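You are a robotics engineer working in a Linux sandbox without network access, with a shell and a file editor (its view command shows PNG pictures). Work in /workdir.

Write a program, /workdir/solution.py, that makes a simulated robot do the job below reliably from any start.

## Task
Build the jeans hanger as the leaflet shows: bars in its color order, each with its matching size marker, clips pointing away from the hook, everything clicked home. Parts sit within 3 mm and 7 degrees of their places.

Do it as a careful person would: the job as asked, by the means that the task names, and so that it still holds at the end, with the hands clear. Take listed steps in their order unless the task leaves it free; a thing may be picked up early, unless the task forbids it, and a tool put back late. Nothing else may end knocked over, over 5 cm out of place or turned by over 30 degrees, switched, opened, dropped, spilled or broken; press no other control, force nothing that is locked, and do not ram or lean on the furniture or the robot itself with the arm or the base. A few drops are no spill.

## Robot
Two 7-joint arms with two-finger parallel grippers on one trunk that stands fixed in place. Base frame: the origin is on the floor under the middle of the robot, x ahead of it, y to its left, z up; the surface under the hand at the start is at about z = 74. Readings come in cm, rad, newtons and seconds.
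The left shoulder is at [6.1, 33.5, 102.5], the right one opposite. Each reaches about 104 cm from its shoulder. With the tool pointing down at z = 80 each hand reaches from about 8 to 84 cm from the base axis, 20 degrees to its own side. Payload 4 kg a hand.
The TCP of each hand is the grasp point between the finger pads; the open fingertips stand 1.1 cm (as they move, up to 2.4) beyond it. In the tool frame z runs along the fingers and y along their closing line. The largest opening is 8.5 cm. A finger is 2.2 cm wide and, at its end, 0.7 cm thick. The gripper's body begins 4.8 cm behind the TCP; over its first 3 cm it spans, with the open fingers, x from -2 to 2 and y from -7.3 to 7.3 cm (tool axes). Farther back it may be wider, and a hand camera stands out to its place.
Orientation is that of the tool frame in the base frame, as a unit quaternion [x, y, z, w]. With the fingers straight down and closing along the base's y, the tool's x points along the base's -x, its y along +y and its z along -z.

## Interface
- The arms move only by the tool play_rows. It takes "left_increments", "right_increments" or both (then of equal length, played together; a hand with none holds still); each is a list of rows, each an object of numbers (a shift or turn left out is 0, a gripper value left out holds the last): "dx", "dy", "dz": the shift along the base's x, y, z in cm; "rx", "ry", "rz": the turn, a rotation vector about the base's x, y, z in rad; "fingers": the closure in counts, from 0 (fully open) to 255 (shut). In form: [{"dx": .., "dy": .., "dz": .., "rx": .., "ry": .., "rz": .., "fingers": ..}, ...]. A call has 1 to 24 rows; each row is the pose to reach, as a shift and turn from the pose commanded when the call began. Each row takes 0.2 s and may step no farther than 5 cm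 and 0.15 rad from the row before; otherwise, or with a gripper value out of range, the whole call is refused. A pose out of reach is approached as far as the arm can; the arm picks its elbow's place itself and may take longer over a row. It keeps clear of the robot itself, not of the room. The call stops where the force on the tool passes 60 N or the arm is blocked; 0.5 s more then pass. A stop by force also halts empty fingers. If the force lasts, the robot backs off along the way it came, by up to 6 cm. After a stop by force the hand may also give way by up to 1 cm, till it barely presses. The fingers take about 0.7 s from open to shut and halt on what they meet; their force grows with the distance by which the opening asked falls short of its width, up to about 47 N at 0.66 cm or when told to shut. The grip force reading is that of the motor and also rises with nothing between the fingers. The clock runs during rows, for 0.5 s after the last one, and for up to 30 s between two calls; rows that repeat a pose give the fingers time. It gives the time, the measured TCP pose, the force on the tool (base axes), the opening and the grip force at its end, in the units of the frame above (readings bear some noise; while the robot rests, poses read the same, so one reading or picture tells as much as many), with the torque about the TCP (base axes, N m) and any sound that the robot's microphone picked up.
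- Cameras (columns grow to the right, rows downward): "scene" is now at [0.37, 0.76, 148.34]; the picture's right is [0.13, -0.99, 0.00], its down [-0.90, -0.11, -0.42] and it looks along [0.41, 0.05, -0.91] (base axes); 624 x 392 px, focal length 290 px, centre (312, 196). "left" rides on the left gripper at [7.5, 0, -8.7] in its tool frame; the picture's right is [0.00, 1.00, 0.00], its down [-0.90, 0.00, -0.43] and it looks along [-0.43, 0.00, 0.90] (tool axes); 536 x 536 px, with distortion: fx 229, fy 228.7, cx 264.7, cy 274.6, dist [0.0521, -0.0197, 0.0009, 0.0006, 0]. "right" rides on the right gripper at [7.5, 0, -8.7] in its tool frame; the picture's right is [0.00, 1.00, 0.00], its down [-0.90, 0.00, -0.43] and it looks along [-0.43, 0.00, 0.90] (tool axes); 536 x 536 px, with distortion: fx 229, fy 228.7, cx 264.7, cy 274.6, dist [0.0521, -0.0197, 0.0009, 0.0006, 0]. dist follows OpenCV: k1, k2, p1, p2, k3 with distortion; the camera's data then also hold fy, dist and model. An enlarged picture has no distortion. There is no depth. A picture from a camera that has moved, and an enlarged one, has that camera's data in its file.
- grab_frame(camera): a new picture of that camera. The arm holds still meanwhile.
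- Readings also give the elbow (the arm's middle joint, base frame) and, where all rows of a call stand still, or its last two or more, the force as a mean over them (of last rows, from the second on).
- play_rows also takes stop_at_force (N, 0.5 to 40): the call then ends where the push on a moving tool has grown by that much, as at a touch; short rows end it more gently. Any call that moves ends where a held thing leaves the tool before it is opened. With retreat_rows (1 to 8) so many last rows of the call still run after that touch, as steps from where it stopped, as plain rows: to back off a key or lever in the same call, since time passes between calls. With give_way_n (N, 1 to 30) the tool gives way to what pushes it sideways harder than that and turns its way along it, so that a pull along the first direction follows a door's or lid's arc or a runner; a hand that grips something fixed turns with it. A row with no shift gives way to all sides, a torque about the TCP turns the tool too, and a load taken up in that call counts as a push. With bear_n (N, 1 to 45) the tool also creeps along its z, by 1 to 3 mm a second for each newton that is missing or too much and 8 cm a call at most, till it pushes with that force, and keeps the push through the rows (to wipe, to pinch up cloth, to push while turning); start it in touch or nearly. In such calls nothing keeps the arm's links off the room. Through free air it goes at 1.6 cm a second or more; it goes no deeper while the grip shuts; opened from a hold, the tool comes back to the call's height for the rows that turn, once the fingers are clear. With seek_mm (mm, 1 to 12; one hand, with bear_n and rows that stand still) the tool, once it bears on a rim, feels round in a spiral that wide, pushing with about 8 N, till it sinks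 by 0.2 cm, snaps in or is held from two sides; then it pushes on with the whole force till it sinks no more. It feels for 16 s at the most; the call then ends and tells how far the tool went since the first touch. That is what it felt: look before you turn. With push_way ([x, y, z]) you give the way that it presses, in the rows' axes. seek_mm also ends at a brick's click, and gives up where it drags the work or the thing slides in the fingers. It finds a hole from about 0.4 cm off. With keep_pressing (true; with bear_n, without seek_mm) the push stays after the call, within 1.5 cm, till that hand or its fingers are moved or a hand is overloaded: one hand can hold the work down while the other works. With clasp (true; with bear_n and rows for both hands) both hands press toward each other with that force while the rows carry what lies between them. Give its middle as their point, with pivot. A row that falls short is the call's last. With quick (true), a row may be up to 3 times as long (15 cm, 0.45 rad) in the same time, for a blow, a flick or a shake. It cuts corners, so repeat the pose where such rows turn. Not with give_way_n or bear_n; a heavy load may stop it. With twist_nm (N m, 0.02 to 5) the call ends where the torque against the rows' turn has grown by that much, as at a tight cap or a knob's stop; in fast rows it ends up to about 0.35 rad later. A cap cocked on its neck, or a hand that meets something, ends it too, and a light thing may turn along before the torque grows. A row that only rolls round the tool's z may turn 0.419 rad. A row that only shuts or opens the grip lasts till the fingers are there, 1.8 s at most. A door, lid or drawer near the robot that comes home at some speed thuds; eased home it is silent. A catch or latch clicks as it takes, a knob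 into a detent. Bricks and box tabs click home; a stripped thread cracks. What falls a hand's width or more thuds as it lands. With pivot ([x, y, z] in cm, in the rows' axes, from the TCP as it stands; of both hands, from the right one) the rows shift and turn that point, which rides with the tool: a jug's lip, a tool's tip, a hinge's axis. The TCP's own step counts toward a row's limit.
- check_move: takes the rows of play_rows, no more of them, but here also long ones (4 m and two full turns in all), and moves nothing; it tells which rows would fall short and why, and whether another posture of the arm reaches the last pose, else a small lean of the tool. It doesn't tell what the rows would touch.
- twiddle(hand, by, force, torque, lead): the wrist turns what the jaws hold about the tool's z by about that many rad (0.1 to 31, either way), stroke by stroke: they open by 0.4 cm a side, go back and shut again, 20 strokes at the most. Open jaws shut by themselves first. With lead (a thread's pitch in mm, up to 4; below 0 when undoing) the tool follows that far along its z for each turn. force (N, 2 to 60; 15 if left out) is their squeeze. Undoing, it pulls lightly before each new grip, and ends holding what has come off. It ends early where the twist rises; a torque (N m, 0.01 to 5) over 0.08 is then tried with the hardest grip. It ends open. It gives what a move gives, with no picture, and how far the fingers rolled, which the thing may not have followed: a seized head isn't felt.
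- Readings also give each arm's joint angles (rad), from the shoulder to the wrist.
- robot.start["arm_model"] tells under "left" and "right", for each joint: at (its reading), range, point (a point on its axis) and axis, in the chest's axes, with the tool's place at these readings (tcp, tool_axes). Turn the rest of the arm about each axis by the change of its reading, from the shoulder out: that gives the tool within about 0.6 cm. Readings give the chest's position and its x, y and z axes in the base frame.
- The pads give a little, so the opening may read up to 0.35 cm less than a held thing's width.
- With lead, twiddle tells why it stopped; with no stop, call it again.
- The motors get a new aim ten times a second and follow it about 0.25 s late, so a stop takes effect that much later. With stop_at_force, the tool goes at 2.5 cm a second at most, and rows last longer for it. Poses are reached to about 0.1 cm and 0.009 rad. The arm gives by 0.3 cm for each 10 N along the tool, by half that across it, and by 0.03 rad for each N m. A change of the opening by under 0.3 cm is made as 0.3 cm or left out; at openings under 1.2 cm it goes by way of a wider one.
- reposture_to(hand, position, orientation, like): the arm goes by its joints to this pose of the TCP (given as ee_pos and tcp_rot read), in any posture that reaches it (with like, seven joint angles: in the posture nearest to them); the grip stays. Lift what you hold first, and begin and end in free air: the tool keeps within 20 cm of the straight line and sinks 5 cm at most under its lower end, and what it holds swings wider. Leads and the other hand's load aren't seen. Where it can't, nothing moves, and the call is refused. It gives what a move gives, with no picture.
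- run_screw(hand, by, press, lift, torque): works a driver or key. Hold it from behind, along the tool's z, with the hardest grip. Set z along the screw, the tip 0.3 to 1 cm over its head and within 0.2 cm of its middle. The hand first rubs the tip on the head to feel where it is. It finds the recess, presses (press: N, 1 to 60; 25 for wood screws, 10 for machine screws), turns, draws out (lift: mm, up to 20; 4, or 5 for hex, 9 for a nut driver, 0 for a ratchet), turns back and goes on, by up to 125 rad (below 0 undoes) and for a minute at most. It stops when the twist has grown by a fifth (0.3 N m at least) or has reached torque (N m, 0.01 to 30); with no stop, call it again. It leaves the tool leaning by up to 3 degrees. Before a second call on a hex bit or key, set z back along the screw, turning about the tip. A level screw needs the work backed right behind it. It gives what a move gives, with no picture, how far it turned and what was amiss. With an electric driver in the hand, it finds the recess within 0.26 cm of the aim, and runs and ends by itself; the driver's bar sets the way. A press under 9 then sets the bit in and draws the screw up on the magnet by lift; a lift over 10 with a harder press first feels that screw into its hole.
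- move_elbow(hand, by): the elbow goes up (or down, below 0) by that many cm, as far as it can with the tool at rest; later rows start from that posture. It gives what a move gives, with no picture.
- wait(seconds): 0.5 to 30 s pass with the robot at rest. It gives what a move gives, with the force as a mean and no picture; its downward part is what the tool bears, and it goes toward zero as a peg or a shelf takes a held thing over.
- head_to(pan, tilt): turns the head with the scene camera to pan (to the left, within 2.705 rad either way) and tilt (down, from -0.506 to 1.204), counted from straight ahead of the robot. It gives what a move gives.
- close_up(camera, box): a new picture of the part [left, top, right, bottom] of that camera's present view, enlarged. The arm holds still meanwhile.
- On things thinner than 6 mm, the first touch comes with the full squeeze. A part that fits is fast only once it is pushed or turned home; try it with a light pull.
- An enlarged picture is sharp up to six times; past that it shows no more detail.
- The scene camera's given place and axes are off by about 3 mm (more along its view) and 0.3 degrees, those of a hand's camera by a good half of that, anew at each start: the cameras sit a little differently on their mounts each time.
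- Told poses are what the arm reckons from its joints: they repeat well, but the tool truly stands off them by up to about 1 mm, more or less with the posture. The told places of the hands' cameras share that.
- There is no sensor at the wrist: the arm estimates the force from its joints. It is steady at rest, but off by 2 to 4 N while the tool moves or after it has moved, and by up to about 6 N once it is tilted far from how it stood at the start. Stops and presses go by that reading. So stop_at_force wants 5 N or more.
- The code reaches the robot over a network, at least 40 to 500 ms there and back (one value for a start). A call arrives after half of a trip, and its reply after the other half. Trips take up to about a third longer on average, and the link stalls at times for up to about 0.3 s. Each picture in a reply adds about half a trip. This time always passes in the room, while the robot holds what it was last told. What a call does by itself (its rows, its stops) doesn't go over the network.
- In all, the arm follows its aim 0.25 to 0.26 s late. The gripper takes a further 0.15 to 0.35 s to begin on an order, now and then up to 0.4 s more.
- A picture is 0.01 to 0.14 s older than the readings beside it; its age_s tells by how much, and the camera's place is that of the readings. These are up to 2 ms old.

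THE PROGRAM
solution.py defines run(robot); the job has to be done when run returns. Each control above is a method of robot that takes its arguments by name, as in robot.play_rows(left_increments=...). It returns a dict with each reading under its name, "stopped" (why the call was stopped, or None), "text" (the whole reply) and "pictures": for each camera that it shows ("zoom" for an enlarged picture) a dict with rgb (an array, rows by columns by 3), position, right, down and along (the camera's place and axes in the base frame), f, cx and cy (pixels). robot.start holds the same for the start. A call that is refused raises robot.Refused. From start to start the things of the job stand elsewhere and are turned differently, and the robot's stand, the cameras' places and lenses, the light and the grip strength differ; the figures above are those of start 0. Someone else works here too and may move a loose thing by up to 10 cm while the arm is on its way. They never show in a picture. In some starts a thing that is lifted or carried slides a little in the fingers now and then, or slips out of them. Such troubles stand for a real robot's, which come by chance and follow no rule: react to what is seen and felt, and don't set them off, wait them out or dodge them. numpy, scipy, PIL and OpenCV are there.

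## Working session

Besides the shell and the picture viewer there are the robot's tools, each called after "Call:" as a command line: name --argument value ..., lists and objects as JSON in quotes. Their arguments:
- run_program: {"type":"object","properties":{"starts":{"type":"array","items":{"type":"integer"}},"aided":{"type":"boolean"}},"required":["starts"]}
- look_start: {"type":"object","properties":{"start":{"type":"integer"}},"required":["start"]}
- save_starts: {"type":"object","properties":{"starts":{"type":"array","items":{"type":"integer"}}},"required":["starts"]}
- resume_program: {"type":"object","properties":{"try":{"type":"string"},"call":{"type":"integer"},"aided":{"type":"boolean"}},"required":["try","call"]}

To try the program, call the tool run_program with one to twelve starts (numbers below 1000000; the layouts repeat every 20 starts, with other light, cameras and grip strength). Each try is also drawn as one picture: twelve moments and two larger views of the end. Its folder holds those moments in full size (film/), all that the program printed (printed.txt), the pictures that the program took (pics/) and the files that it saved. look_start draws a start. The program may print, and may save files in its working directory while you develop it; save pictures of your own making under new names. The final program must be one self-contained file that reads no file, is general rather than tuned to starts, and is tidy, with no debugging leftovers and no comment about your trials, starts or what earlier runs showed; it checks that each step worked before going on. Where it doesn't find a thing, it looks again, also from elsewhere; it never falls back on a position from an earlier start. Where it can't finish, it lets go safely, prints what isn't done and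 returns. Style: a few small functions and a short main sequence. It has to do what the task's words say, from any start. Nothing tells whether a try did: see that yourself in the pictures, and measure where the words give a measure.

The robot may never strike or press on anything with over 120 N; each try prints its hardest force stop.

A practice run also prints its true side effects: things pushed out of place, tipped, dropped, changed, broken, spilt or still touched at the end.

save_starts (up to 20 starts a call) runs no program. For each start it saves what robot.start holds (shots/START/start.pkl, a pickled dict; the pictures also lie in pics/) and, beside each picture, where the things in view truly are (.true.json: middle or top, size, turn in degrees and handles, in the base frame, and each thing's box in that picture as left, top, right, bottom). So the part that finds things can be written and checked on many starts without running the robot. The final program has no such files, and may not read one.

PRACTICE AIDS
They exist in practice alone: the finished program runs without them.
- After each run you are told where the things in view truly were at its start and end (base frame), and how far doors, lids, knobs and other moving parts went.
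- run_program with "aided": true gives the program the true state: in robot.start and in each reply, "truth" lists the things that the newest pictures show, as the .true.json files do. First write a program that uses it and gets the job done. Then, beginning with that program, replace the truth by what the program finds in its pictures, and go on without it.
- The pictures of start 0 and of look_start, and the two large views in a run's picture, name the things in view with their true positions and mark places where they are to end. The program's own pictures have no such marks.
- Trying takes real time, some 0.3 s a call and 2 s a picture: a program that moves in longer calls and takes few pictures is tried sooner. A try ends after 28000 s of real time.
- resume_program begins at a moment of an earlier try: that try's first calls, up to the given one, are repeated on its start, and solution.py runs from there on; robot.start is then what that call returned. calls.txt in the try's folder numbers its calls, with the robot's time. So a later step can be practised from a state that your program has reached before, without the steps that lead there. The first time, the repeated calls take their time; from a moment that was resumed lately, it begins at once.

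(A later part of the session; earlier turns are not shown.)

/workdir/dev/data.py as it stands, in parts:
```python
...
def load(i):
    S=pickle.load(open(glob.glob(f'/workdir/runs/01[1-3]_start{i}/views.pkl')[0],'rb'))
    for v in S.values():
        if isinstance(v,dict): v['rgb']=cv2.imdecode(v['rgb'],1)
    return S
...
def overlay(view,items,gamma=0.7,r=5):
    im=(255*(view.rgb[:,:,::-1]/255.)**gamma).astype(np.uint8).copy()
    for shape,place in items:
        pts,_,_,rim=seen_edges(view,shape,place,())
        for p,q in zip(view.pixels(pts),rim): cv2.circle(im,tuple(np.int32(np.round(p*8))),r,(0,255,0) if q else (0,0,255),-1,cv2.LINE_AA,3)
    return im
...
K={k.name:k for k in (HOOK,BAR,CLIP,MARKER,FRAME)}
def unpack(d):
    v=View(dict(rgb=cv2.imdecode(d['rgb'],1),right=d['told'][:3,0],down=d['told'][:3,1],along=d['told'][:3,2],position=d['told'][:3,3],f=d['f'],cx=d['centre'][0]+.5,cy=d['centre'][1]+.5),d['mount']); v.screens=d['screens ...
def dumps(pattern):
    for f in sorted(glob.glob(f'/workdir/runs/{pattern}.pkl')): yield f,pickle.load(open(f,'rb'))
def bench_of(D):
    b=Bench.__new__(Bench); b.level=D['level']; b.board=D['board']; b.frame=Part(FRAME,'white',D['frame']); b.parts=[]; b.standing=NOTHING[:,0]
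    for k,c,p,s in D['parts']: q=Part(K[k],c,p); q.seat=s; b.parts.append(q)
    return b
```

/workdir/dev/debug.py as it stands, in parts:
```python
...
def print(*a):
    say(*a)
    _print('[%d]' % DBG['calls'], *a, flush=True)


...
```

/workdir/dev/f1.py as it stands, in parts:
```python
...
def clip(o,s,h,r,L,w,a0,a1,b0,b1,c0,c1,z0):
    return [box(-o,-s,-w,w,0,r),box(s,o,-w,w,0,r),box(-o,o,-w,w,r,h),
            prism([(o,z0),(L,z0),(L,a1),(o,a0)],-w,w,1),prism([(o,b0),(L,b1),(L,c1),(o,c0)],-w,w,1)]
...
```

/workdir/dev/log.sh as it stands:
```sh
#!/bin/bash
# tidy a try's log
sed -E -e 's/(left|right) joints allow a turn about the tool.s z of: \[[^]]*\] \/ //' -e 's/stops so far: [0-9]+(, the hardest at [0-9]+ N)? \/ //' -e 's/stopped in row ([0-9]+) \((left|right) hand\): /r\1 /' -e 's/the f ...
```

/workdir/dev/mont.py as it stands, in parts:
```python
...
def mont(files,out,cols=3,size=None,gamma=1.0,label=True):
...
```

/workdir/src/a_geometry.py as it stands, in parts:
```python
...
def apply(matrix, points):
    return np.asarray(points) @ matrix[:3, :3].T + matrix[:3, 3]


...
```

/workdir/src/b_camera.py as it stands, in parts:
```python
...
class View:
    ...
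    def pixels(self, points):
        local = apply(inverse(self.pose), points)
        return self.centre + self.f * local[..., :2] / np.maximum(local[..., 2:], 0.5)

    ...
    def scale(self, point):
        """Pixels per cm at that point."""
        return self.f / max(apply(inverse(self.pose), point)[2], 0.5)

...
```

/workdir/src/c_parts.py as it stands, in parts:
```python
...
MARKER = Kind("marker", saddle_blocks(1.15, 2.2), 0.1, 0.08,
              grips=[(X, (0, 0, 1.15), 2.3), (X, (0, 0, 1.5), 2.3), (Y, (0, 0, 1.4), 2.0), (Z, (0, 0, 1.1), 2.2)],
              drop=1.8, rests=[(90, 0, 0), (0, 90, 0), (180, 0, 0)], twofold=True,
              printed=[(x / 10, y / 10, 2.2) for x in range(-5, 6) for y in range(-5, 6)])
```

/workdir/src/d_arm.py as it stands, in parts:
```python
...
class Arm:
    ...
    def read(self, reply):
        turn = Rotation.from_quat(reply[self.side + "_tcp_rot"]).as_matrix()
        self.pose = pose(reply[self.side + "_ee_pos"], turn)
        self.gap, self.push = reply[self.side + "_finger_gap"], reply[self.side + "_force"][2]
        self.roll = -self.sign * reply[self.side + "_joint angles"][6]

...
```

View /workdir/runs/016_start10/film.png

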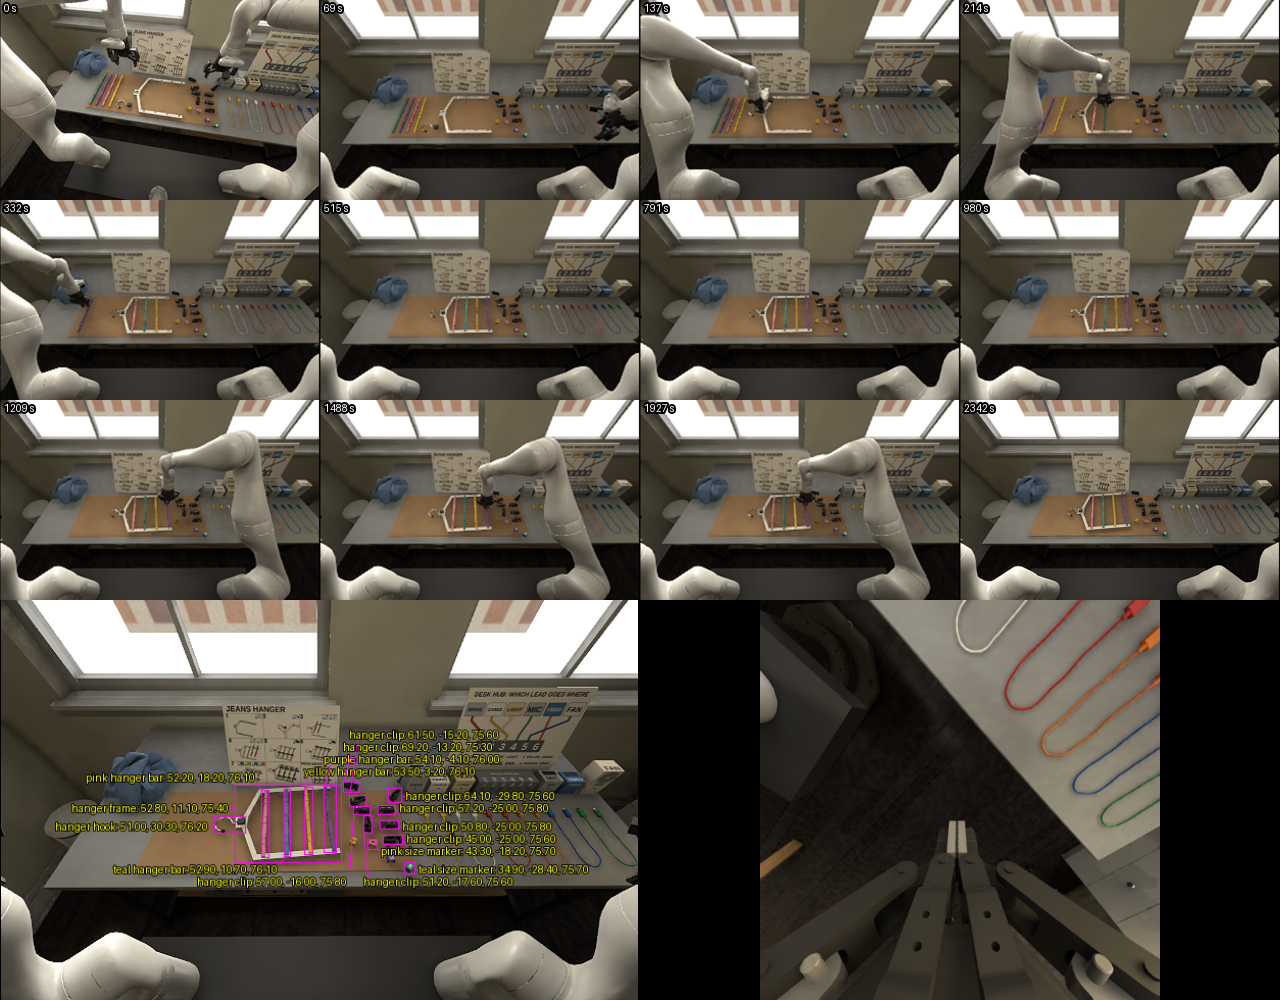

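```bash
cd /workdir; cat dev/mont.py; cat > /tmp/a.py <<'EOF'
exec(open('/workdir/dev/data.py').read())
ims=[]
for n in ('0182_look','0208_look','0218_held','0172_held'):
    for f,D in dumps('016_start10/p'+n):
        vs=[unpack(D['view'])] if 'view' in D else [unpack(v) for v in D['views']][1:]
        for v in vs:
            ims.append((255*(v.rgb[:,:,::-1]/255.)**0.7).astype(np.uint8)); print(v.rgb.shape,v.f)
        print([t for t in D['truth'] if 'purple' in t['name'] and 'bar' in t['name']])
cv2.imwrite('/tmp/m.png',np.vstack([np.hstack(ims[:2]),np.hstack(ims[2:])]))
EOF
rm -f /tmp/m.png; python3 /tmp/a.py
```

```text
import cv2,numpy as np,sys,glob
def mont(files,out,cols=3,size=None,gamma=1.0,label=True):
    ims=[]
    for f in files:
        im=cv2.imread(f) if isinstance(f,str) else f
        if size: im=cv2.resize(im,(size,int(size*im.shape[0]/im.shape[1])),interpolation=cv2.INTER_AREA)
        if gamma!=1: im=(255*(im/255.)**gamma).astype(np.uint8)
        im=im.copy()
        if label and isinstance(f,str): cv2.putText(im,f.split('/')[-1][:-4],(4,16),0,0.5,(0,255,255),1)
        ims.append(im)
    h=max(i.shape[0] for i in ims); w=max(i.shape[1] for i in ims)
    rows=(len(ims)+cols-1)//cols
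    M=np.zeros((rows*h,cols*w,3),np.uint8)
    for k,im in enumerate(ims):
        M[k//cols*h:k//cols*h+im.shape[0],k%cols*w:k%cols*w+im.shape[1]]=im
    cv2.imwrite(out,M)
if __name__=='__main__':
    import argparse
    a=argparse.ArgumentParser(); a.add_argument('out'); a.add_argument('files',nargs='+'); a.add_argument('-c',type=int,default=3); a.add_argument('-s',type=int); a.add_argument('-g',type=float,default=1.0)
    a=a.parse_args(); mont(a.files,a.out,a.c,a.s,a.g)
(536, 536, 3) 224.8
[{'name': 'purple hanger bar', 'centre': [50.1, 49.0, 75.3], 'size': [1.5, 28.0, 1.4], 'yaw': -90.0, 'tilt': 0, 'foot_top_z': [74.6, 76.0]}]
(536, 536, 3) 224.8
[{'name': 'purple hanger bar', 'centre': [50.6, 50.4, 75.3], 'size': [1.5, 28.0, 1.4], 'yaw': -72.0, 'tilt': 90, 'foot_top_z': [74.6, 76.1]}]
(536, 536, 3) 509.8
[{'name': 'purple hanger bar', 'centre': [50.0, -5.9, 77.5], 'size': [1.5, 28.0, 1.4], 'yaw': -87.0, 'tilt': 90, 'foot_top_z': [76.7, 78.3]}]
(536, 536, 3) 509.8
[{'name': 'purple hanger bar', 'centre': [50.1, 49.0, 75.3], 'size': [1.5, 28.0, 1.4], 'yaw': -90.0, 'tilt': 0, 'foot_top_z': [74.6, 76.0]}]
```

View /tmp/m.png

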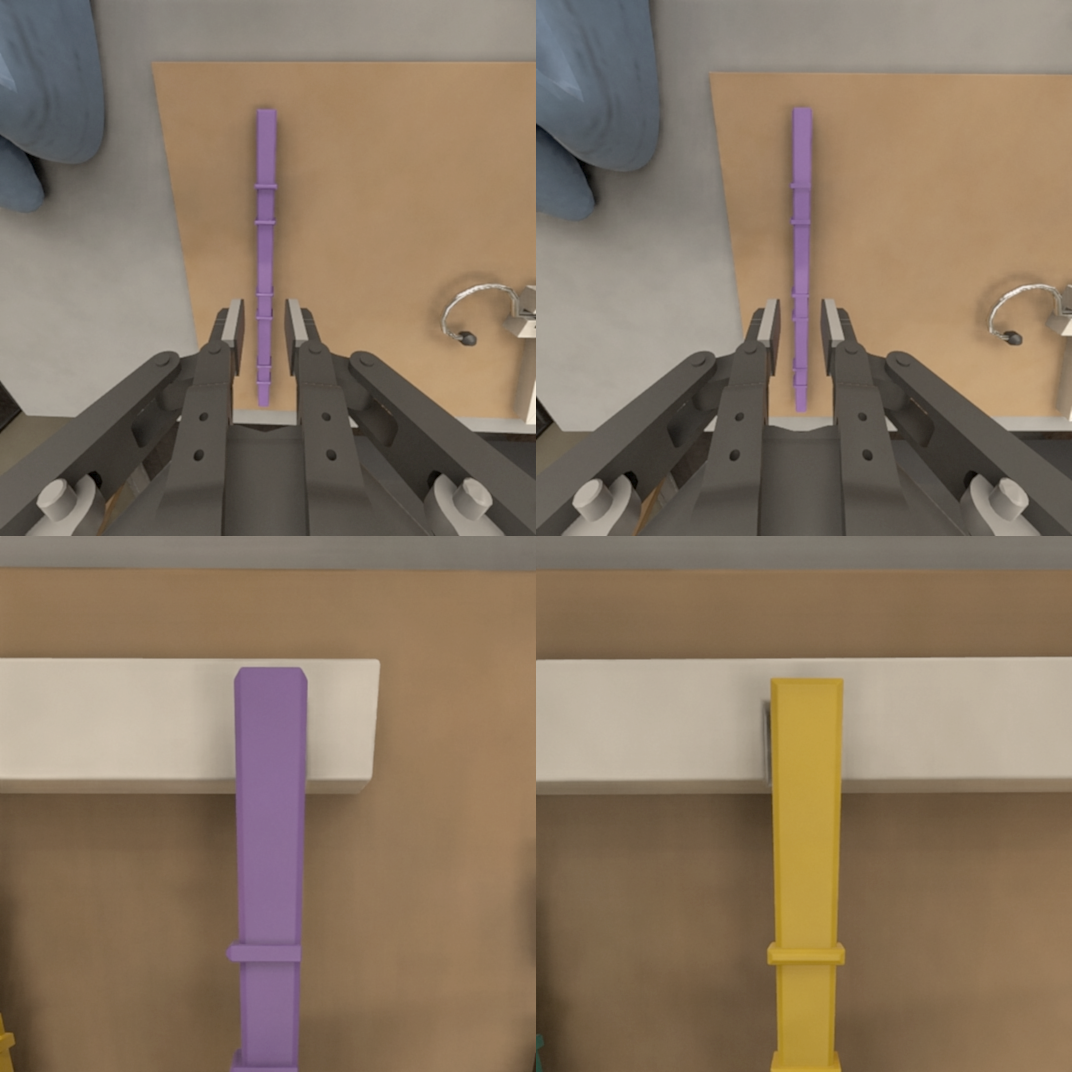

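```bash
cd /workdir; for r in runs/015_* runs/016_*; do t=$(basename $r); dev/log.sh $t | grep -B2 -E "held thing left|slipped" | cut -c1-170 | sed "s/^/$t /"; done; echo; dev/log.sh 016_start5 | awk -F'[[ ]' '$2>=640 && $2<=760' | grep -v pushing | cut -c1-190 | head -70
```

```text
016_start10 [182 281s] look purple bar 1.68 [50.18 48.82 74.61 -0. -0. 89.91] err [ 0.08 -0.18 0.01] yaw -0 tilt 0/0
016_start10 [183 281s] TAKE purple bar left seat cost 0.0 w 1.2 o 2.4 0 0 [53.38 48.81 77.49] [53.3 -6.34 78.37]
016_start10 [188 289s] left {} z 82.48 f 2 gap 0.00 r3 the held thing left the tool; the commanded pose is now the 
016_start10 [188 289s] Looking again: the purple bar slipped out of the fingers.
016_start2 [63 114s] look black hook 1.61 [ 44.57 17.12 74.42 -0. 0. -90.7 ] err [-0.01 0.01 -0.13] yaw -1 tilt 0/0
016_start2 [64 114s] TAKE black hook left seat cost 0.1 w 2.2 o 3.4 0 0 [44.57 17.12 78.28] [55.04 14.62 78.93]
016_start2 [69 122s] left {} z 83.34 f -1 gap 0.00 r3 the held thing left the tool; the commanded pose is now the 
016_start2 [69 122s] Looking again: the black hook slipped out of the fingers.
016_start3 [116 234s] look pink bar 1.69 [40.82 44.2 74.62 -0. -0. 89.39] err [ 0.12 -0.2 0.02] yaw 0 tilt 0/0
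016_start3 [117 234s] TAKE pink bar left seat cost 0.0 w 1.2 o 2.4 0 0 [44.02 44.17 77.5 ] [43.53 16.25 78.34]
016_start3 [122 244s] left {} z 82.52 f -1 gap 0.00 r3 the held thing left the tool; the commanded pose is now the 
016_start3 [122 244s] Looking again: the pink bar slipped out of the fingers.

[646 961s] held marker 0.87 [ 0.04 -0.07 0.16 3.51 -0.15 0.07] gap 2.28
[646 961s] sight 0.97 [-0.01 -0.03 0.01 -0.01 0.05 -0.06]
[646 961s] bar 0.98 [-0.01 -0. 0.01 0. 0. -0.01]
[650 965s] right {'stop_at_force': 6} z 79.72 f 1 gap 2.28 r4 touch
[650 965s] height marker 1.90 off [0.21 0.02] turn [-0. 0.09 -0.16] f 1
[651 967s] height marker 1.89 off [0.2 0.02] turn [ 0.11 -0.26 -0.15] f 9
[652 984s] right {'bear_n': 10, 'seek_mm': 2.5} z 79.70 f 6 gap 2.28 went [0.17, -0.18, -0.01]
[652 984s] height marker 1.88 off [0.38 0.2 ] turn [ 0.49 -0.15 -1.4 ] f 6
[655 985s] held marker 0.87 [ -0. -0.22 -0.13 -22.21 0.15 0.07] gap 2.28
[655 985s] sight 0.98 [-0.37 0.08 -0.01 0.03 0.03 -1.04]
[655 985s] bar 1.00 [-0.02 -0.04 0. 0. 0. -0.15]
[658 986s] held marker 0.84 [-0.01 -0. 0.01 -0.26 0.17 0.15] gap 2.28
[658 986s] sight 0.82 [ 0.05 0.01 -0.01 -0.02 0.03 -0.49]
[658 986s] bar 0.88 [-0.06 0.08 0.01 -0. -0. 0.14]
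[663 992s] right {'stop_at_force': 6} z 79.39 f 0 gap 2.28 r6 touch
[663 992s] height marker 1.48 off [-0.45 0.01] turn [ 0.02 0.05 -0.05] f 0
[664 994s] height marker 1.47 off [-0.44 0. ] turn [ 0.02 0.16 -0.05] f 10
[665 1011s] right {'bear_n': 10, 'seek_mm': 2.5} z 79.36 f 6 gap 2.28 went [-0.04, -0.03, -0.02]
[665 1011s] height marker 1.45 off [-0.47 0.03] turn [ 0.19 0.16 -1.12] f 6
[668 1012s] held marker 0.81 [ 0.01 0.02 -0.01 0.17 0.02 -0.01] gap 2.28
[668 1012s] sight 0.66 [ 0.04 0.14 0.07 -0.06 0.01 -0.39]
[668 1012s] bar 0.85 [-0.08 -0.02 0.01 -0. -0. 0.28]
[675 1018s] settled 5 [ 0.01 0.06 -0.01] [0. 0. 0.]
[676 1020s] right {'stop_at_force': 6} z 79.33 f 1 gap 2.28 r7 touch
[676 1020s] height marker 1.33 off [-0.36 -0.04] turn [-0.01 -0.05 0.08] f 1
[677 1022s] height marker 1.32 off [-0.34 -0.04] turn [-0. 0.17 0.08] f 10
[678 1039s] right {'bear_n': 10, 'seek_mm': 2.5} z 79.33 f 8 gap 2.28 went [0.02, 0.12, 0.0]
[678 1039s] height marker 1.33 off [-0.34 -0.17] turn [0.15 0.28 0.29] f 8
[681 1040s] held marker 0.86 [-0. 0.23 0. 15.15 0.38 0.05] gap 2.28
[681 1040s] sight 0.75 [-0.07 -0.11 0.01 -0.02 -0. 0.13]
[681 1040s] bar 0.92 [-0.08 0.09 0.01 -0.01 0. 0.22]
[688 1047s] settled 5 [ 0.09 0.03 -0.06] [ 0.01 -0. 0. ]
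[689 1048s] right {'stop_at_force': 6} z 79.84 f 2 gap 2.28 r4 touch
[689 1048s] height marker 1.78 off [-0.07 -0.06] turn [ 0.11 0.15 -0.25] f 2
[690 1051s] height marker 1.77 off [-0.07 -0.07] turn [ 0.11 0.04 -0.25] f 10
[691 1067s] right {'bear_n': 10, 'seek_mm': 2.5} z 79.68 f 10 gap 2.28 went [-0.09, 0.1, -0.12]
[691 1067s] height marker 1.62 off [-0.15 -0.12] turn [-0.08 0.73 0.45] f 10
[696 1076s] Looking again: the purple marker doesn't find its seat.
[699 1080s] frame 0.95 [ 45.54 4.24 74.62 0.05 0. -92.3 ] err [0.04 0.04 0.02] yaw -0 tilt 0/0
[704 1086s] look purple marker 1.46 [ 56.62 -31.73 74.75 -0. 0. 149.55] 
[705 1086s] TAKE purple marker right seat cost 1.8 w 2.3 o 3.5 0 0 [ 56.62 -31.73 77.75] [ 44.93 -11.1 78.05]
[714 1098s] held marker 0.85 [ 0.05 -0.15 -0.19 -17.26 0.36 0.15] gap 2.28
[714 1098s] sight 0.98 [-0.07 -0.05 0.02 0.02 0.03 0.01]
[714 1098s] bar 0.98 [-0.01 0.01 0.01 -0. -0. -0.02]
[717 1100s] held marker 0.84 [-0.04 -0.05 0.03 -2.21 0.02 0.2 ] gap 2.28
[717 1100s] sight 0.87 [ 0.15 0.05 0.02 -0.04 0.01 -0.3 ]
[717 1100s] bar 0.82 [-0.11 0.01 0.02 -0. -0. 0.19]
[724 1106s] settled 5 [0.02 0.06 0.03] [0. 0. 0.]
[725 1108s] right {'stop_at_force': 6} z 79.48 f 1 gap 2.28 r7 touch
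[725 1108s] height marker 1.41 off [-0.44 0.01] turn [-0. -0.23 -0.09] f 1
[726 1110s] height marker 1.39 off [-0.41 0.01] turn [-0.1 0.24 -0.07] f 11
[727 1127s] right {'bear_n': 10, 'seek_mm': 2.5} z 79.42 f 8 gap 2.28 went [-0.24, 0.16, -0.03]
[727 1127s] height marker 1.35 off [-0.63 -0.15] turn [-0.26 0.49 -1.67] f 8
[730 1128s] held marker 0.87 [ 0.02 0.02 -0.06 0.16 -0.02 0. ] gap 2.28
[730 1128s] sight 0.67 [-0.16 -0.07 0.02 -0.03 -0.01 -0.63]
[730 1128s] bar 0.88 [-0.11 0.01 0.02 -0.01 -0. 0.26]
[737 1136s] settled 5 [ 0.05 -0.08 0.01] [ 0. 0. -0.]
[738 1138s] right {'stop_at_force': 6} z 79.46 f 2 gap 2.28 r7 touch
[738 1138s] height marker 1.33 off [-0.41 0.07] turn [ 0.42 0.28 -0.06] f 2
[739 1140s] height marker 1.32 off [-0.39 0.06] turn [ 0.32 0.62 -0.04] f 10
[740 1157s] right {'bear_n': 10, 'seek_mm': 2.5} z 79.47 f 10 gap 2.28 went [-0.53, 0.07, 0.02]
[740 1157s] height marker 1.34 off [-0.91 -0.01] turn [ 0.05 -0.18 1.27] f 10
[743 1158s] held marker 0.84 [-0.05 0. 0.02 -0.19 0.03 0.02] gap 2.28
[743 1158s] sight 0.61 [-0.65 -1.03 -0.01 -0.01 -0.04 0.77]
[748 1168s] Looking again: the frame isn't where it was.
[751 1172s] frame 0.91 [ 45.01 4.66 74.67 0. 0.03 -93.87] err [ 0.01 -0.04 0.07] yaw 0 tilt 0/0
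[756 1179s] look purple marker 1.71 [ 56.58 -31.86 74.54 0. 0. 149.54] 
[757 1179s] TAKE purple marker right seat cost 2.1 w 2.3 o 3.5 0 0 [ 56.58 -31.86 77.55] [ 43.97 -10.66 78.05]sed: can't read /workdir/runs/015_start0/log.txt: No such file or directory
sed: can't read /workdir/runs/015_start1/log.txt: No such file or directory
sed: can't read /workdir/runs/015_start7/log.txt: No such file or directory
```

```bash
cd /workdir; dev/log.sh 016_start14 | grep -E "TAKE|look|SEATED|Look|Not" | cut -c1-190 | sed -n 15,45p
```

```text
[204 307s] look purple bar 1.73 [40.25 44.08 74.6 -0. -0. 90.11] err [ 0.15 0.08 -0. ] yaw 0 tilt 0/0
[205 307s] TAKE purple bar left seat cost 0.0 w 1.2 o 2.4 0 0 [43.45 44.08 77.48] [ 43.29 -10.82 78.32]
[226 337s] SEATED purple bar True
[231 350s] look black clip 1.52 [ 42.86 -34.41 75.55 90. -0. -1.34] err [ 0.03 -0.05 -0.05] yaw -0 tilt 90/90
[232 350s] TAKE black clip right stage cost 0.1 w 5.8 o 7.0 -12 58 [ 44.52 -36.24 76.91] [44.46 35.74 77.18]
[249 391s] look black clip 1.64 [ 46.43 35.54 74.59 0. -0. 153.67] err [-0.09 -0.01 -0.01] yaw -0 tilt 0/0
[250 391s] TAKE black clip left seat cost 0.2 w 5.8 o 7.0 0 0 [44.91 36.29 77.13] [31.53 9.95 77.58]
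[268 421s] SEATED black clip True
[273 433s] look black clip 1.57 [ 61.54 -20.94 74.98 90. 0. 42.85] err [ 0.01 0.04 -0.02] yaw -0 tilt 90/90
[274 433s] TAKE black clip right stage cost 1.3 w 5.8 o 7.0 -24 58 [ 64.3 -21.42 76.61] [49.26 35.39 77.26]
[292 472s] look black clip 1.73 [ 51.66 35.69 74.59 -0. 0. 150.19] err [ 0.08 -0.07 -0.01] yaw 0 tilt 0/0
[295 472s] TAKE black clip left stage cost 0.1 w 2.0 o 3.2 0 0 [51.31 35.88 77.85] [51.3 36.67 77.96]
[310 493s] look black clip 1.69 [ 51.66 36.73 74.6 -0. 0. -179.57] err [ 0.06 0.02 -0. ] yaw 0 tilt 0/0
[313 493s] TAKE black clip left stage cost 0.0 w 2.0 o 3.2 0 0 [51.26 36.73 77.86] [51.3 36.67 77.96]
[328 513s] look black clip 1.69 [ 51.72 36.75 74.58 -0. 0. -178.94] err [ 0.02 0.02 -0.02] yaw 0 tilt 0/0
[331 513s] TAKE black clip left stage cost 0.0 w 2.0 o 3.2 0 0 [51.32 36.74 77.85] [51.3 36.67 77.96]
[346 534s] look black clip 1.69 [ 51.75 36.69 74.59 0. -0. -179.39] err [ 0.05 -0.02 -0.01] yaw -0 tilt 0/0
[349 534s] TAKE black clip left stage cost 0.0 w 2.0 o 3.2 0 0 [51.35 36.69 77.85] [51.3 36.67 77.96]
[364 554s] look black clip 1.69 [ 51.74 36.69 74.58 -0. 0. -179.13] err [ 0.04 -0.04 -0.02] yaw -0 tilt 0/0
[367 554s] TAKE black clip left stage cost 0.0 w 2.0 o 3.2 0 0 [51.34 36.68 77.85] [51.3 36.67 77.96]
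[382 574s] look black clip 1.69 [ 51.73 36.74 74.61 -0. 0. -178.99] err [0.03 0.01 0.01] yaw 0 tilt 0/0
[385 574s] TAKE black clip left stage cost 0.0 w 2.0 o 3.2 0 0 [51.33 36.73 77.87] [51.3 36.67 77.96]
[400 594s] look black clip 1.68 [ 51.71 36.64 74.59 0. -0. -179.67] err [ 0.01 0.03 -0.01] yaw 0 tilt 0/0
[403 594s] TAKE black clip left stage cost 0.0 w 2.0 o 3.2 0 0 [51.31 36.64 77.85] [51.3 36.67 77.96]
[418 613s] look black clip 1.69 [ 51.77 36.72 74.6 -0. 0. -179.47] err [ 0.07 0.01 -0. ] yaw 1 tilt 0/0
[421 613s] TAKE black clip left stage cost 0.0 w 2.0 o 3.2 0 0 [51.37 36.72 77.86] [51.3 36.67 77.96]
[436 634s] look black clip 1.68 [ 51.62 36.64 74.59 -0. 0. -179.41] err [ 0.02 0.02 -0.01] yaw 1 tilt 0/0
[439 634s] TAKE black clip left stage cost 0.0 w 2.0 o 3.2 0 0 [51.22 36.63 77.86] [51.3 36.67 77.96]
[454 654s] look black clip 1.68 [ 51.72 36.69 74.6 -0. 0. -179.75] err [ 0.02 -0.02 -0. ] yaw 0 tilt 0/0
[457 654s] TAKE black clip left stage cost 0.0 w 2.0 o 3.2 0 0 [51.32 36.69 77.86] [51.3 36.67 77.96]
[472 674s] look black clip 1.69 [ 51.8 36.72 74.59 -0. 0. -179.46] err [-0. 0. -0.01] yaw 1 tilt 0/0
```

```bash
cd /workdir; dev/log.sh 016_start14 | awk -F'[[ ]' '$2>=274 && $2<=315' | cut -c1-260; echo; dev/log.sh 016_start5 | awk -F'[[ ]' '$2>=560 && $2<=650' | grep -E "TAKE|look|SEATED|Look|Not|search" | cut -c1-190; ls runs/016_start5/*06[0-9][0-9]*; grep -h -B3 -A3 slipped runs/015_start7/printed.txt | cut -c1-200 | head -20;  dev/log.sh 016_start2 | awk -F'[[ ]' '$2>=555 && $2<=670' | cut -c1-200
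```

```text
[274 433s] TAKE black clip right stage cost 1.3 w 5.8 o 7.0 -24 58 [ 64.3 -21.42 76.61] [49.26 35.39 77.26]
[288 467s] check_move: left hand would fall short: row 7, 8, 9 (row 7: joint 1 at its end (1 is at the shoulder); short by 3.7 cm and 0.192 rad; another posture of the arm reaches the last pose
[289 467s] check_move: left hand would fall short: row 11, 12, 13 (row 11: joint 1 at its end (1 is at the shoulder); short by 3.8 cm and 0.419 rad; another posture of the arm reaches the last 
[292 472s] look black clip 1.73 [ 51.66 35.69 74.59 -0. 0. 150.19] err [ 0.08 -0.07 -0.01] yaw 0 tilt 0/0
[293 472s] check_move: left hand would fall short: row 8, 9, 10 (row 8: joint 1 at its end (1 is at the shoulder); short by 3.8 cm and 0.209 rad; another posture of the arm reaches the last pos
[294 472s] check_move: left hand would fall short: row 11, 12, 13 (row 11: joint 1 at its end (1 is at the shoulder); short by 3.8 cm and 0.419 rad; another posture of the arm reaches the last 
[295 472s] TAKE black clip left stage cost 0.1 w 2.0 o 3.2 0 0 [51.31 35.88 77.85] [51.3 36.67 77.96]
[306 490s] check_move: left hand would fall short: row 8, 9, 10 (row 8: joint 1 at its end (1 is at the shoulder); short by 3.6 cm and 0.157 rad; another posture of the arm reaches the last pos
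[307 490s] check_move: left hand would fall short: row 12, 13, 14 (row 12: joint 1 at its end (1 is at the shoulder); short by 3.6 cm and 3.543 rad; another posture of the arm reaches the last 
[310 493s] look black clip 1.69 [ 51.66 36.73 74.6 -0. 0. -179.57] err [ 0.06 0.02 -0. ] yaw 0 tilt 0/0
[311 493s] check_move: left hand would fall short: row 8, 9, 10 (row 8: joint 1 at its end (1 is at the shoulder); short by 3.8 cm and 0.14 rad; another posture of the arm reaches the last pose
[312 493s] check_move: left hand would fall short: row 12, 13, 14 (row 12: joint 1 at its end (1 is at the shoulder); short by 3.8 cm and 0.454 rad; another posture of the arm reaches the last 
[313 493s] TAKE black clip left stage cost 0.0 w 2.0 o 3.2 0 0 [51.26 36.73 77.86] [51.3 36.67 77.96]

[566 842s] SEATED pink marker True
[569 846s] look teal marker 1.76 [ 28.14 -29.46 74.45 -0.28 -19.76 10.26] err [ 0.07 -0.02 0.09] yaw -1 tilt 20/20
[570 846s] TAKE teal marker left seat cost 1.2 w 2.3 o 3.5 0 0 [ 27.07 -29.63 77.46] [45.45 3.62 78.25]
[587 871s] SEATED teal marker True
[593 886s] look yellow marker 1.80 [ 72.84 -24.19 74.05 0. 0. 50.36] 
[594 886s] TAKE yellow marker right seat cost 0.1 w 2.3 o 3.5 0 0 [ 72.84 -24.19 77.06] [45.4 -3.89 78.05]
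[614 914s] SEATED yellow marker True
[617 917s] look purple marker 1.32 [ 57.07 -37.59 74.93 6.26 12.12 13.93] 
[620 923s] look purple marker 1.42 [ 57.38 -37.52 74.45 -0. -0. 13.2 ] 
[621 923s] TAKE purple marker right stage cost 1.2 w 2.3 o 3.5 -24 -24 [ 57.21 -36.79 77.64] [ 57.04 -31.01 77.89]
[636 949s] look purple marker 1.58 [ 56.57 -31.86 74.6 0. 0. 150.05] 
[637 949s] TAKE purple marker right seat cost 2.1 w 2.3 o 3.5 0 0 [ 56.57 -31.86 77.6 ] [ 45.27 -11.46 78.05]
runs/016_start5/d0603_held.jpg
runs/016_start5/d0617_look.jpg
runs/016_start5/d0620_look.jpg
runs/016_start5/d0636_look.jpg
runs/016_start5/d0646_held.jpg
runs/016_start5/d0655_held.jpg
runs/016_start5/d0658_held.jpg
runs/016_start5/d0668_held.jpg
runs/016_start5/d0668_sight.jpg
runs/016_start5/d0681_held.jpg
runs/016_start5/d0681_sight.jpg
runs/016_start5/p0603_held.pkl
runs/016_start5/p0617_look.pkl
runs/016_start5/p0620_look.pkl
runs/016_start5/p0636_look.pkl
runs/016_start5/p0646_held.pkl
runs/016_start5/p0655_held.pkl
runs/016_start5/p0658_held.pkl
runs/016_start5/p0668_held.pkl
runs/016_start5/p0668_sight.pkl
runs/016_start5/p0681_held.pkl
runs/016_start5/p0681_sight.pkl
[107 173s] look pink bar 1.66 [50.17 34.46 74.63 -0.   -0.   90.06] err [ 0.07 -0.04  0.03] yaw 0 tilt 0/0
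[108 173s] TAKE pink bar left seat cost 0.0 w 1.2 o 2.4 0 0 [53.37 34.46 77.51] [53.39  6.51 78.32]
[113 180s]     left {} z 82.53 f -1 gap 0.00 left joints allow a turn about the tool's z of: [4.014, -4.014] / stopped in row 3 (left hand): the held thing left the tool; the commanded pose is now the
Looking again: the pink bar slipped out of the fingers.
[118 189s] frame 0.97 [ 50.21  -0.65  74.6    0.11  -0.03 -89.9 ] err [ 0.1  -0.05 -0.  ] yaw 0 tilt 0/0
[138 224s] look pink bar 1.70 [50.49 34.38 74.66 -0.    0.   90.12] err [ 0.09 -0.12  0.06] yaw 0 tilt 0/0
[139 224s] TAKE pink bar left seat cost 0.0 w 1.2 o 2.4 0 0 [53.69 34.39 77.54] [53.39  6.51 78.32]
[558 831s] held clip 0.97 [ 0.03 -0.03 0.04 -1.18 0.02 0.2 ] err [-0.02 -0.05 0.14] yaw 1 tilt 1/0 gap 5.80
[558 831s] sight 0.76 [ 0.03 -0. -0. -0.01 0.01 0.04]
[558 831s] bar 0.81 [-0.02 0.06 0.01 0. 0. -0.01]
[565 839s] settled 5 [-0. -0.05 0.02] [-0. 0.01 -0.01]
[566 842s] height clip 0.16 off [ 0.02 -0.01] turn [-0.04 0.45 0.01] f 4
[568 845s] right {'bear_n': 28, } z 77.53 f 28 gap 5.80 heard: snap
[568 845s] height clip -0.01 off [0.04 0.01] turn [0.53 0.11 0.13] f 28
[570 848s] SEATED black clip True
[573 851s] look black clip 0.58 [ 72.71 -35.21 74.35 -22.16 -1.18 -89.35] err [-8.92 -4.08 0.49] yaw -78 tilt 22/90
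[573 851s] Looking again: the black clip isn't where it was.
[576 858s] frame 0.88 [ 55.23 -1.05 74.64 0.02 0.03 -89.28] err [-0.07 -0.05 0.04] yaw -0 tilt 0/0
[586 878s] look black clip 1.23 [ 82.48 -32.57 74.2 -9.17 -66.95 177.71] err [0.8 0.02 1.22] yaw -171 tilt 67/90
[587 878s] TAKE black clip right stage cost 0.0 w 2.0 o 3.2 20 0 [ 81.94 -32.75 78.71] [ 64.96 -33.33 80.34]
[592 887s] Looking again: the fingers missed the black clip.
[596 895s] frame 0.88 [ 55.23 -1.05 74.64 0.02 0.03 -89.28] err [-0.07 -0.05 0.04] yaw -0 tilt 0/0
[606 915s] look black clip 1.20 [ 82.49 -32.67 74.22 -9.19 -66.8 178.13] err [0.8 0.03 1.25] yaw -171 tilt 67/90
[607 915s] TAKE black clip right stage cost 0.0 w 2.0 o 3.2 20 0 [ 81.94 -32.86 78.74] [ 64.96 -33.33 80.34]
[612 925s] Looking again: the fingers missed the black clip.
[616 933s] frame 0.89 [ 55.23 -1.05 74.64 0.02 0.02 -89.28] err [-0.07 -0.05 0.04] yaw -0 tilt 0/0
[626 953s] look black clip 1.24 [ 82.47 -32.68 74.23 -8.89 -66.92 177.6 ] err [0.79 0.02 1.26] yaw -171 tilt 67/90
[627 953s] TAKE black clip right stage cost 0.0 w 2.0 o 3.2 20 0 [ 81.93 -32.86 78.75] [ 64.96 -33.33 80.34]
[632 962s] Looking again: the fingers missed the black clip.
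[636 970s] frame 0.89 [ 55.23 -1.05 74.64 0.02 0.03 -89.28] err [-0.07 -0.05 0.04] yaw -0 tilt 0/0
[646 990s] look black clip 1.19 [ 82.46 -32.65 74.23 -8.76 -66.96 177.61] err [0.78 0.05 1.26] yaw -171 tilt 67/90
[647 990s] TAKE black clip right stage cost 0.0 w 2.0 o 3.2 20 0 [ 81.92 -32.82 78.75] [ 64.96 -33.33 80.34]
[652 1000s] Looking again: the fingers missed the black clip.
[656 1008s] frame 0.88 [ 55.23 -1.05 74.64 0.02 0.03 -89.28] err [-0.07 -0.05 0.04] yaw -0 tilt 0/0
[666 1028s] look black clip 1.17 [ 80.61 -31.45 75.12 90. -0. -10.6 ] err [-0.04 -0.04 0.12] yaw 0 tilt 90/90
[667 1028s] TAKE black clip right stage cost 0.6 w 2.4 o 3.6 20 20 [ 80. -32.55 77.04] [ 62.9 -33.33 77.69]
```

```bash
cd /workdir; cat > /tmp/a.py <<'EOF'
exec(open('/workdir/dev/data.py').read())
ims=[]
for n in ('016_start5/p0617_look','016_start5/p0620_look','016_start5/p0636_look','016_start5/p0646_held','016_start2/p0586_look','016_start2/p0666_look'):
    for f,D in dumps(n):
        v=unpack(D['view']) if 'view' in D else unpack(D['views'][-1])
        place=D['place'] if 'place' in D else D['in_hand']
        k=K[D['name'].split()[1]]
        ims.append(overlay(v,[(k,place)],r=3))
        print([t for t in D['truth'] if 'purple' in t['name'] and 'marker' in t['name']])
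cv2.imwrite('/tmp/m.png',np.vstack([np.hstack(ims[:3]),np.hstack(ims[3:])]))
EOF
rm -f /tmp/m.png; python3 /tmp/a.py; grep -h -i "purple size" shots/5/pics/*.true.json | head -2; python3 -c "
import json,glob
for f in glob.glob('shots/5/pics/*scene*.true.json'):
    d=json.load(open(f)); d=d if isinstance(d,list) else d.get('things',d)
    print([t for t in d if 'marker' in t['name']])"
```

```text
[]
[]
[]
[]
[]
[]
[{'name': 'pink size marker', 'centre': [26.7, -22.5, 75.1], 'size': [2.3, 2.0, 2.2], 'yaw': -9.0, 'tilt': 0, 'foot_top_z': [74.0, 76.2], 'box': [404, 281, 414, 292]}, {'name': 'teal size marker', 'centre': [27.7, -29.5, 75.4], 'size': [2.3, 2.0, 2.2], 'yaw': 11.0, 'tilt': 20, 'foot_top_z': [74.0, 76.8], 'box': [428, 284, 439, 293]}]
```

View /tmp/m.png

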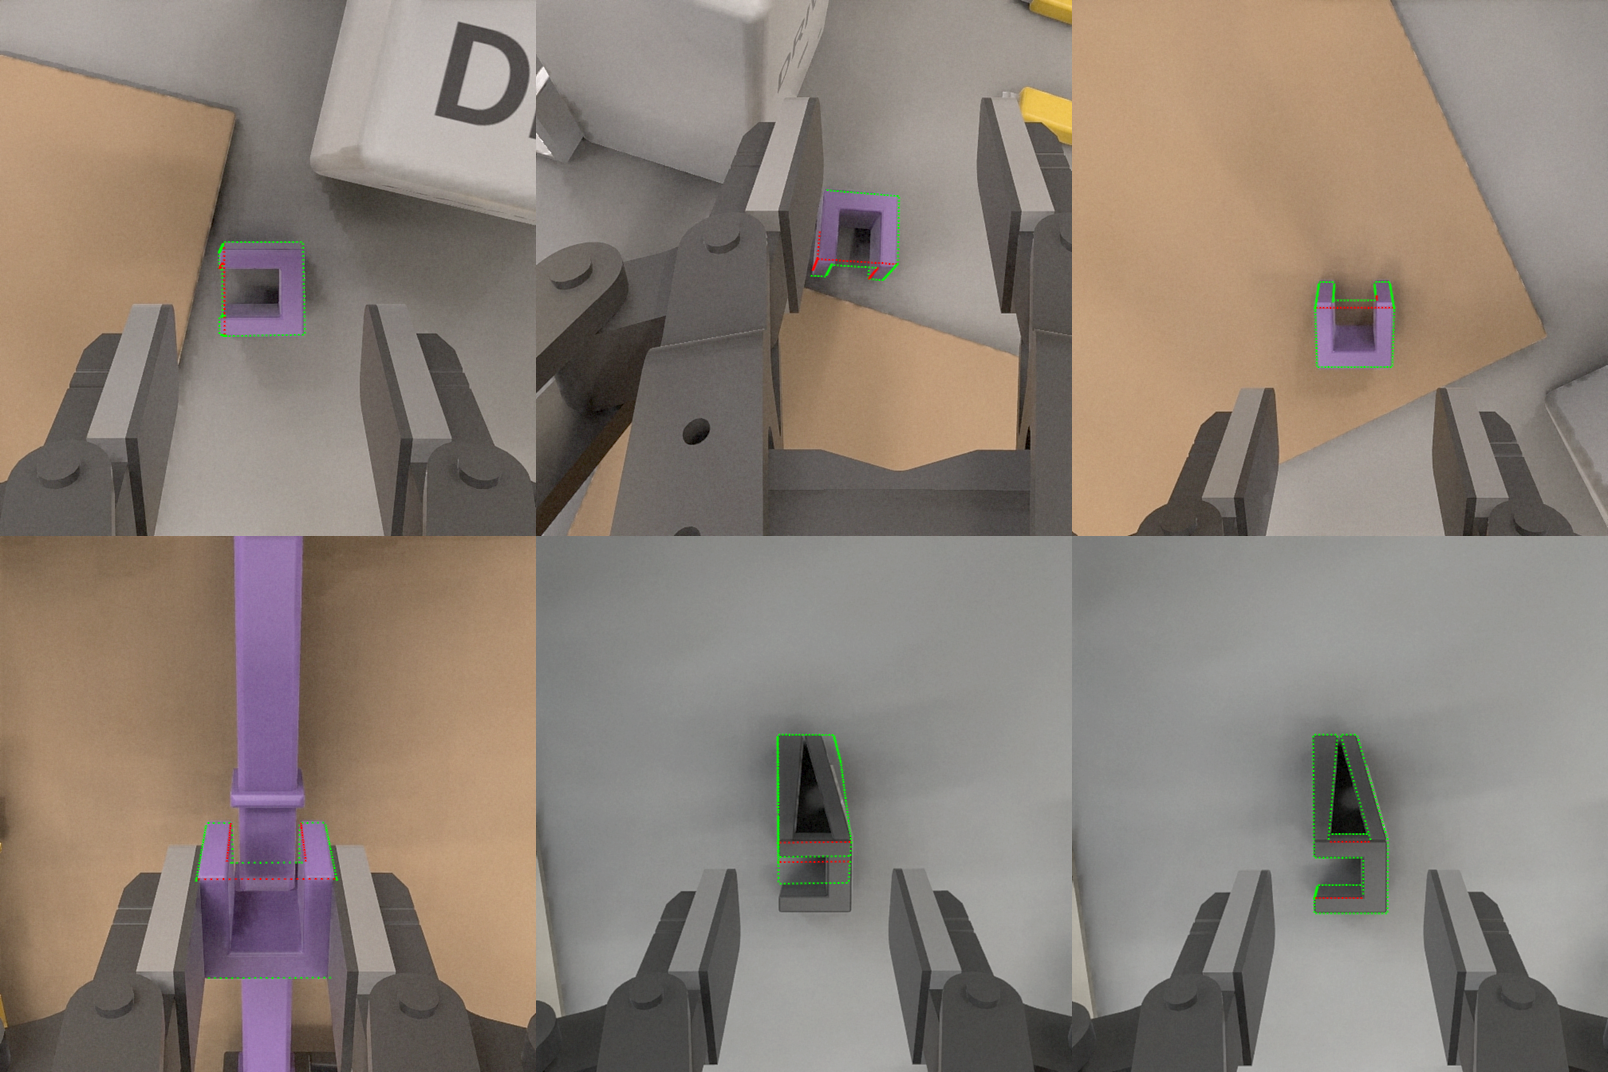

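```bash
cd /workdir; cat > dev/t_look.py <<'EOF'
exec(open('/workdir/dev/data.py').read())
import os
def truth_for(D,kind,colour,place):
    c=[t for t in D['truth'] or [] if kind.name in t['name'] and (colour=='black' or colour in t['name']) and ('hanger' in t['name'] or 'size' in t['name'])]
    mid=apply(place,(kind.cloud.min(0)+kind.cloud.max(0))/2)
    c=[t for t in c if np.linalg.norm(t['centre']-mid)<4]
    return min(c,key=lambda t:np.linalg.norm(t['centre']-mid)) if c else None
def error(kind,place,t):
    mid=apply(place,(kind.cloud.min(0)+kind.cloud.max(0))/2); m=360/len(kind.flips)
    yaw=(np.degrees(np.arctan2(place[1,0],place[0,0]))-t['yaw']+m/2)%m-m/2
    return mid-t['centre'], yaw*(abs(place[2,0])<0.9), np.degrees(np.arccos(np.clip(place[2,2],-1,1)))-t['tilt']
def cases(pattern='01[6-9]_start*/p*_look'):
    for f,D in dumps(pattern):
        colour,k=D['name'].split(); kind=K[k]; b=bench_of(D)
        part=min((p for p in b.parts if p.name==D['name'] and p.place is not None),key=lambda p:np.abs(p.place-D['guess']).max())
        yield f,D,b,part,unpack(D['view']),truth_for(D,kind,colour,D['place'])
if __name__=='__main__':
    n=collections.Counter(); rows=[]
    for f,D,b,part,v,t in cases():
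        n[part.kind.name,t is not None]+=1
        if t:
            e,y,tl=error(part.kind,D['place'],t)
            if np.abs(e).max()>0.3 or abs(y)>5 or abs(tl)>7: print(f[14:],part.name,e,round(y),round(tl),t['tilt'])
    print(n)
EOF
python3 dev/t_look.py | awk '{k=substr($1,1,11); c[k]++; if(c[k]<6) print}'; for r in runs/016_*; do grep -h " held " $r/log.txt; done | awk '{k=$4; s[k]=s[k]" "$5} END{for(k in s) print k, s[k]}' | python3 -c "
import sys,numpy as np
for l in sys.stdin:
    w=l.split(); print(w[0],len(w)-1,np.percentile(np.float64(w[1:]),[0,5,25,50,75]))"
```

```text
016_start10/p0208_look.pkl purple bar [ 0.006 -0.304  0.173] -18 -90 90
016_start10/p0274_look.pkl purple bar [-0.436 -0.031 -0.692] -1 -90 90
016_start10/p0338_look.pkl purple bar [-0.323 -0.066 -0.317] -1 -90 90
016_start10/p0403_look.pkl purple bar [-0.538  0.006 -0.687] -1 -90 90
016_start10/p0466_look.pkl purple bar [-0.331  0.014 -0.585] -1 -90 90
016_start18/p0437_look.pkl black clip [ 0.052  0.091 -0.308] 0 0 164
016_start2/p0586_look.pkl black clip [0.801 0.022 1.224] 0 -23 90
016_start2/p0606_look.pkl black clip [0.801 0.025 1.253] 0 -23 90
016_start2/p0626_look.pkl black clip [0.789 0.017 1.261] 0 -23 90
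016_start2/p0646_look.pkl black clip [0.78  0.05  1.262] 0 -23 90
016_start4/p0530_look.pkl pink marker [ 0.301 -1.765 -0.36 ] -2 90 0
Counter({('clip', True): 179, ('bar', True): 68, ('marker', False): 24, ('marker', True): 14, ('hook', True): 13, ('clip', False): 2})
clip 68 [0.93 0.95 0.97 0.98 0.99]Traceback (most recent call last):
  File "<string>", line 4, in <module>
    w=l.split(); print(w[0],len(w)-1,np.percentile(np.float64(w[1:]),[0,5,25,50,75]))
                                                   ~~~~~~~~~~^^^^^^^
ValueError: could not convert string to float: 'z'
```

```bash
cd /workdir; for k in hook bar clip marker; do for r in runs/016_*; do grep -h "  held $k" $r/log.txt | grep -v "/90 gap"; done | tr -d '[]' | awk '{print $5,$6,$7,$8,$9,$10,$11}' | python3 -c "
import sys,numpy as np
np.set_printoptions(precision=2,suppress=True)
a=np.loadtxt(sys.stdin); print('$k',len(a)); print(np.percentile(a,[0,5,50,95,100],axis=0))"; done; dev/log.sh 016_start4 | awk -F'[[ ]' '$2>=520 && $2<=570' | cut -c1-170;  cat > /tmp/a.py <<'EOF'
__name__='x'
exec(open('/workdir/dev/t_look.py').read())
ims=[]
for f,D,b,part,v,t in cases():
    if part.kind is MARKER:
        c=np.int32(v.pixels(apply(D['place'],MARKER.middle))); r=int(2.2*v.scale(D['place'][:3,3]))
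        im=cv2.getRectSubPix(overlay(v,[(MARKER,D['place'])],r=2),(2*r,2*r),tuple(map(float,c))); im=cv2.resize(im,(190,190),interpolation=cv2.INTER_AREA)
        cv2.putText(im,f[23:-9].replace('/p',' '),(2,12),0,0.4,(0,0,0),1); ims.append(im)
mont(ims,'/tmp/m.png',8)
EOF
rm -f /tmp/m.png; python3 /tmp/a.py
```

```text
hook 11
[[ 0.8  -0.05 -0.13 -0.17 -0.39 -3.08 -0.26]
 [ 0.81 -0.05 -0.09 -0.12 -0.38 -2.01 -0.23]
 [ 0.96 -0.01 -0.01  0.    0.04 -0.63 -0.1 ]
 [ 0.98  0.12  0.06  0.08  0.37  1.29  0.26]
 [ 0.99  0.13  0.07  0.12  0.41  2.78  0.41]]
bar 46
[[ 0.65 -0.13 -0.6  -0.28 -3.08 -0.15 -0.32]
 [ 0.79 -0.13 -0.12 -0.26 -1.69 -0.11 -0.25]
 [ 0.9   0.03 -0.01 -0.08  0.24  0.    0.03]
 [ 0.94  0.09  0.05  0.21  1.16  0.1   0.38]
 [ 0.95  0.1   0.07  0.49  1.36  0.13  0.48]]
clip 68
[[ 0.93 -0.11 -0.1  -0.05 -1.54 -0.23 -0.46]
 [ 0.95 -0.08 -0.08 -0.03 -1.44 -0.11 -0.08]
 [ 0.98  0.    0.    0.04 -1.22  0.12  0.15]
 [ 0.99  0.06  0.06  0.12 -0.78  0.36  0.32]
 [ 0.99  0.14  0.08  0.16  0.35  0.54  0.35]]
marker 45
[[  0.75  -0.11  -0.26  -0.23 -22.21  -0.37  -0.34]
 [  0.79  -0.07  -0.19  -0.18 -18.35  -0.2   -0.16]
 [  0.89   0.01   0.     0.    -1.     0.04   0.06]
 [  0.99   0.08   0.09   0.16   3.43   0.38   0.19]
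 [  0.99   0.12   0.33   0.2   17.46   0.43   0.31]]
[520 802s] height clip 1.77 off [0.09 0.03] turn [ 0.24 -0.58 0.14] f 8
[521 805s] right {'bear_n': 10, 'seek_mm': 2.5} z 77.72 f -0 gap 5.81 went [-0.02, 0.04, -1.63] / r1 it sank and bears again, or is held from two sides; the com
[521 805s] height clip 0.14 off [ 0.02 -0.03] turn [0.24 1.02 0.02] f -0
[523 808s] right {'bear_n': 28, } z 77.56 f 26 gap 5.81 heard: snap
[523 808s] height clip -0.02 off [ 0.03 -0. ] turn [0.24 0.45 0.14] f 26
[525 812s] SEATED black clip True
[530 825s] look pink marker 0.66 [ 27.5 -25.93 75.34 90. -0. 93.38] err [ 0.3 -1.76 -0.36] yaw -2 tilt 90/0
[530 825s] Looking again: the pink marker isn't where it was.
[534 834s] frame 0.93 [ 40.12 -1.09 74.67 0.06 -0.09 -89.84] err [0.12 0.01 0.07] yaw 0 tilt 0/0
[538 834s] search yellow marker 0.65 [ 45.39 -49.05 75.8 ] 0.70
[544 851s] look pink marker 1.90 [ 28.55 -24.09 74.64 -0. 0. 95.31] err [0.25 0.01 0.04] yaw 0 tilt 0/0
[545 851s] TAKE pink marker left seat cost 0.6 w 2.3 o 3.5 0 0 [ 28.55 -24.09 77.64] [40.1 6.06 78.1 ]
[554 865s] held marker 0.99 [-0.02 -0.02 0.06 -1.16 -0.01 0.15] err [0.23 0.06 0.06] yaw -1 tilt 1/0 gap 2.28
[554 865s] sight 0.96 [ 0. 0.09 -0.01 0.03 0.11 0.08]
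[554 865s] bar 0.99 [-0. 0.01 0. -0. 0. 0.05]
[561 872s] settled 5 [-0.03 -0.11 -0. ] [ 0.01 0. -0.01]
[562 875s] left {'stop_at_force': 6} z 78.19 f 1 gap 2.28 r12 touch
[562 875s] height marker 0.12 off [-0.01 0.02] turn [ 0.25 -0. -0.12] f 1
[564 878s] left {'bear_n': 28, } z 78.05 f 29 gap 2.28 heard: snap
[564 878s] height marker -0.02 off [-0.01 0. ] turn [-0.32 -0.35 -0.11] f 29
[566 882s] SEATED pink marker True
[568 888s] Looking again: the left arm was stopped on its way.
[569 889s] Looking again: the left arm was stopped on its way.
[570 890s] Looking again: the left arm was stopped on its way.
```

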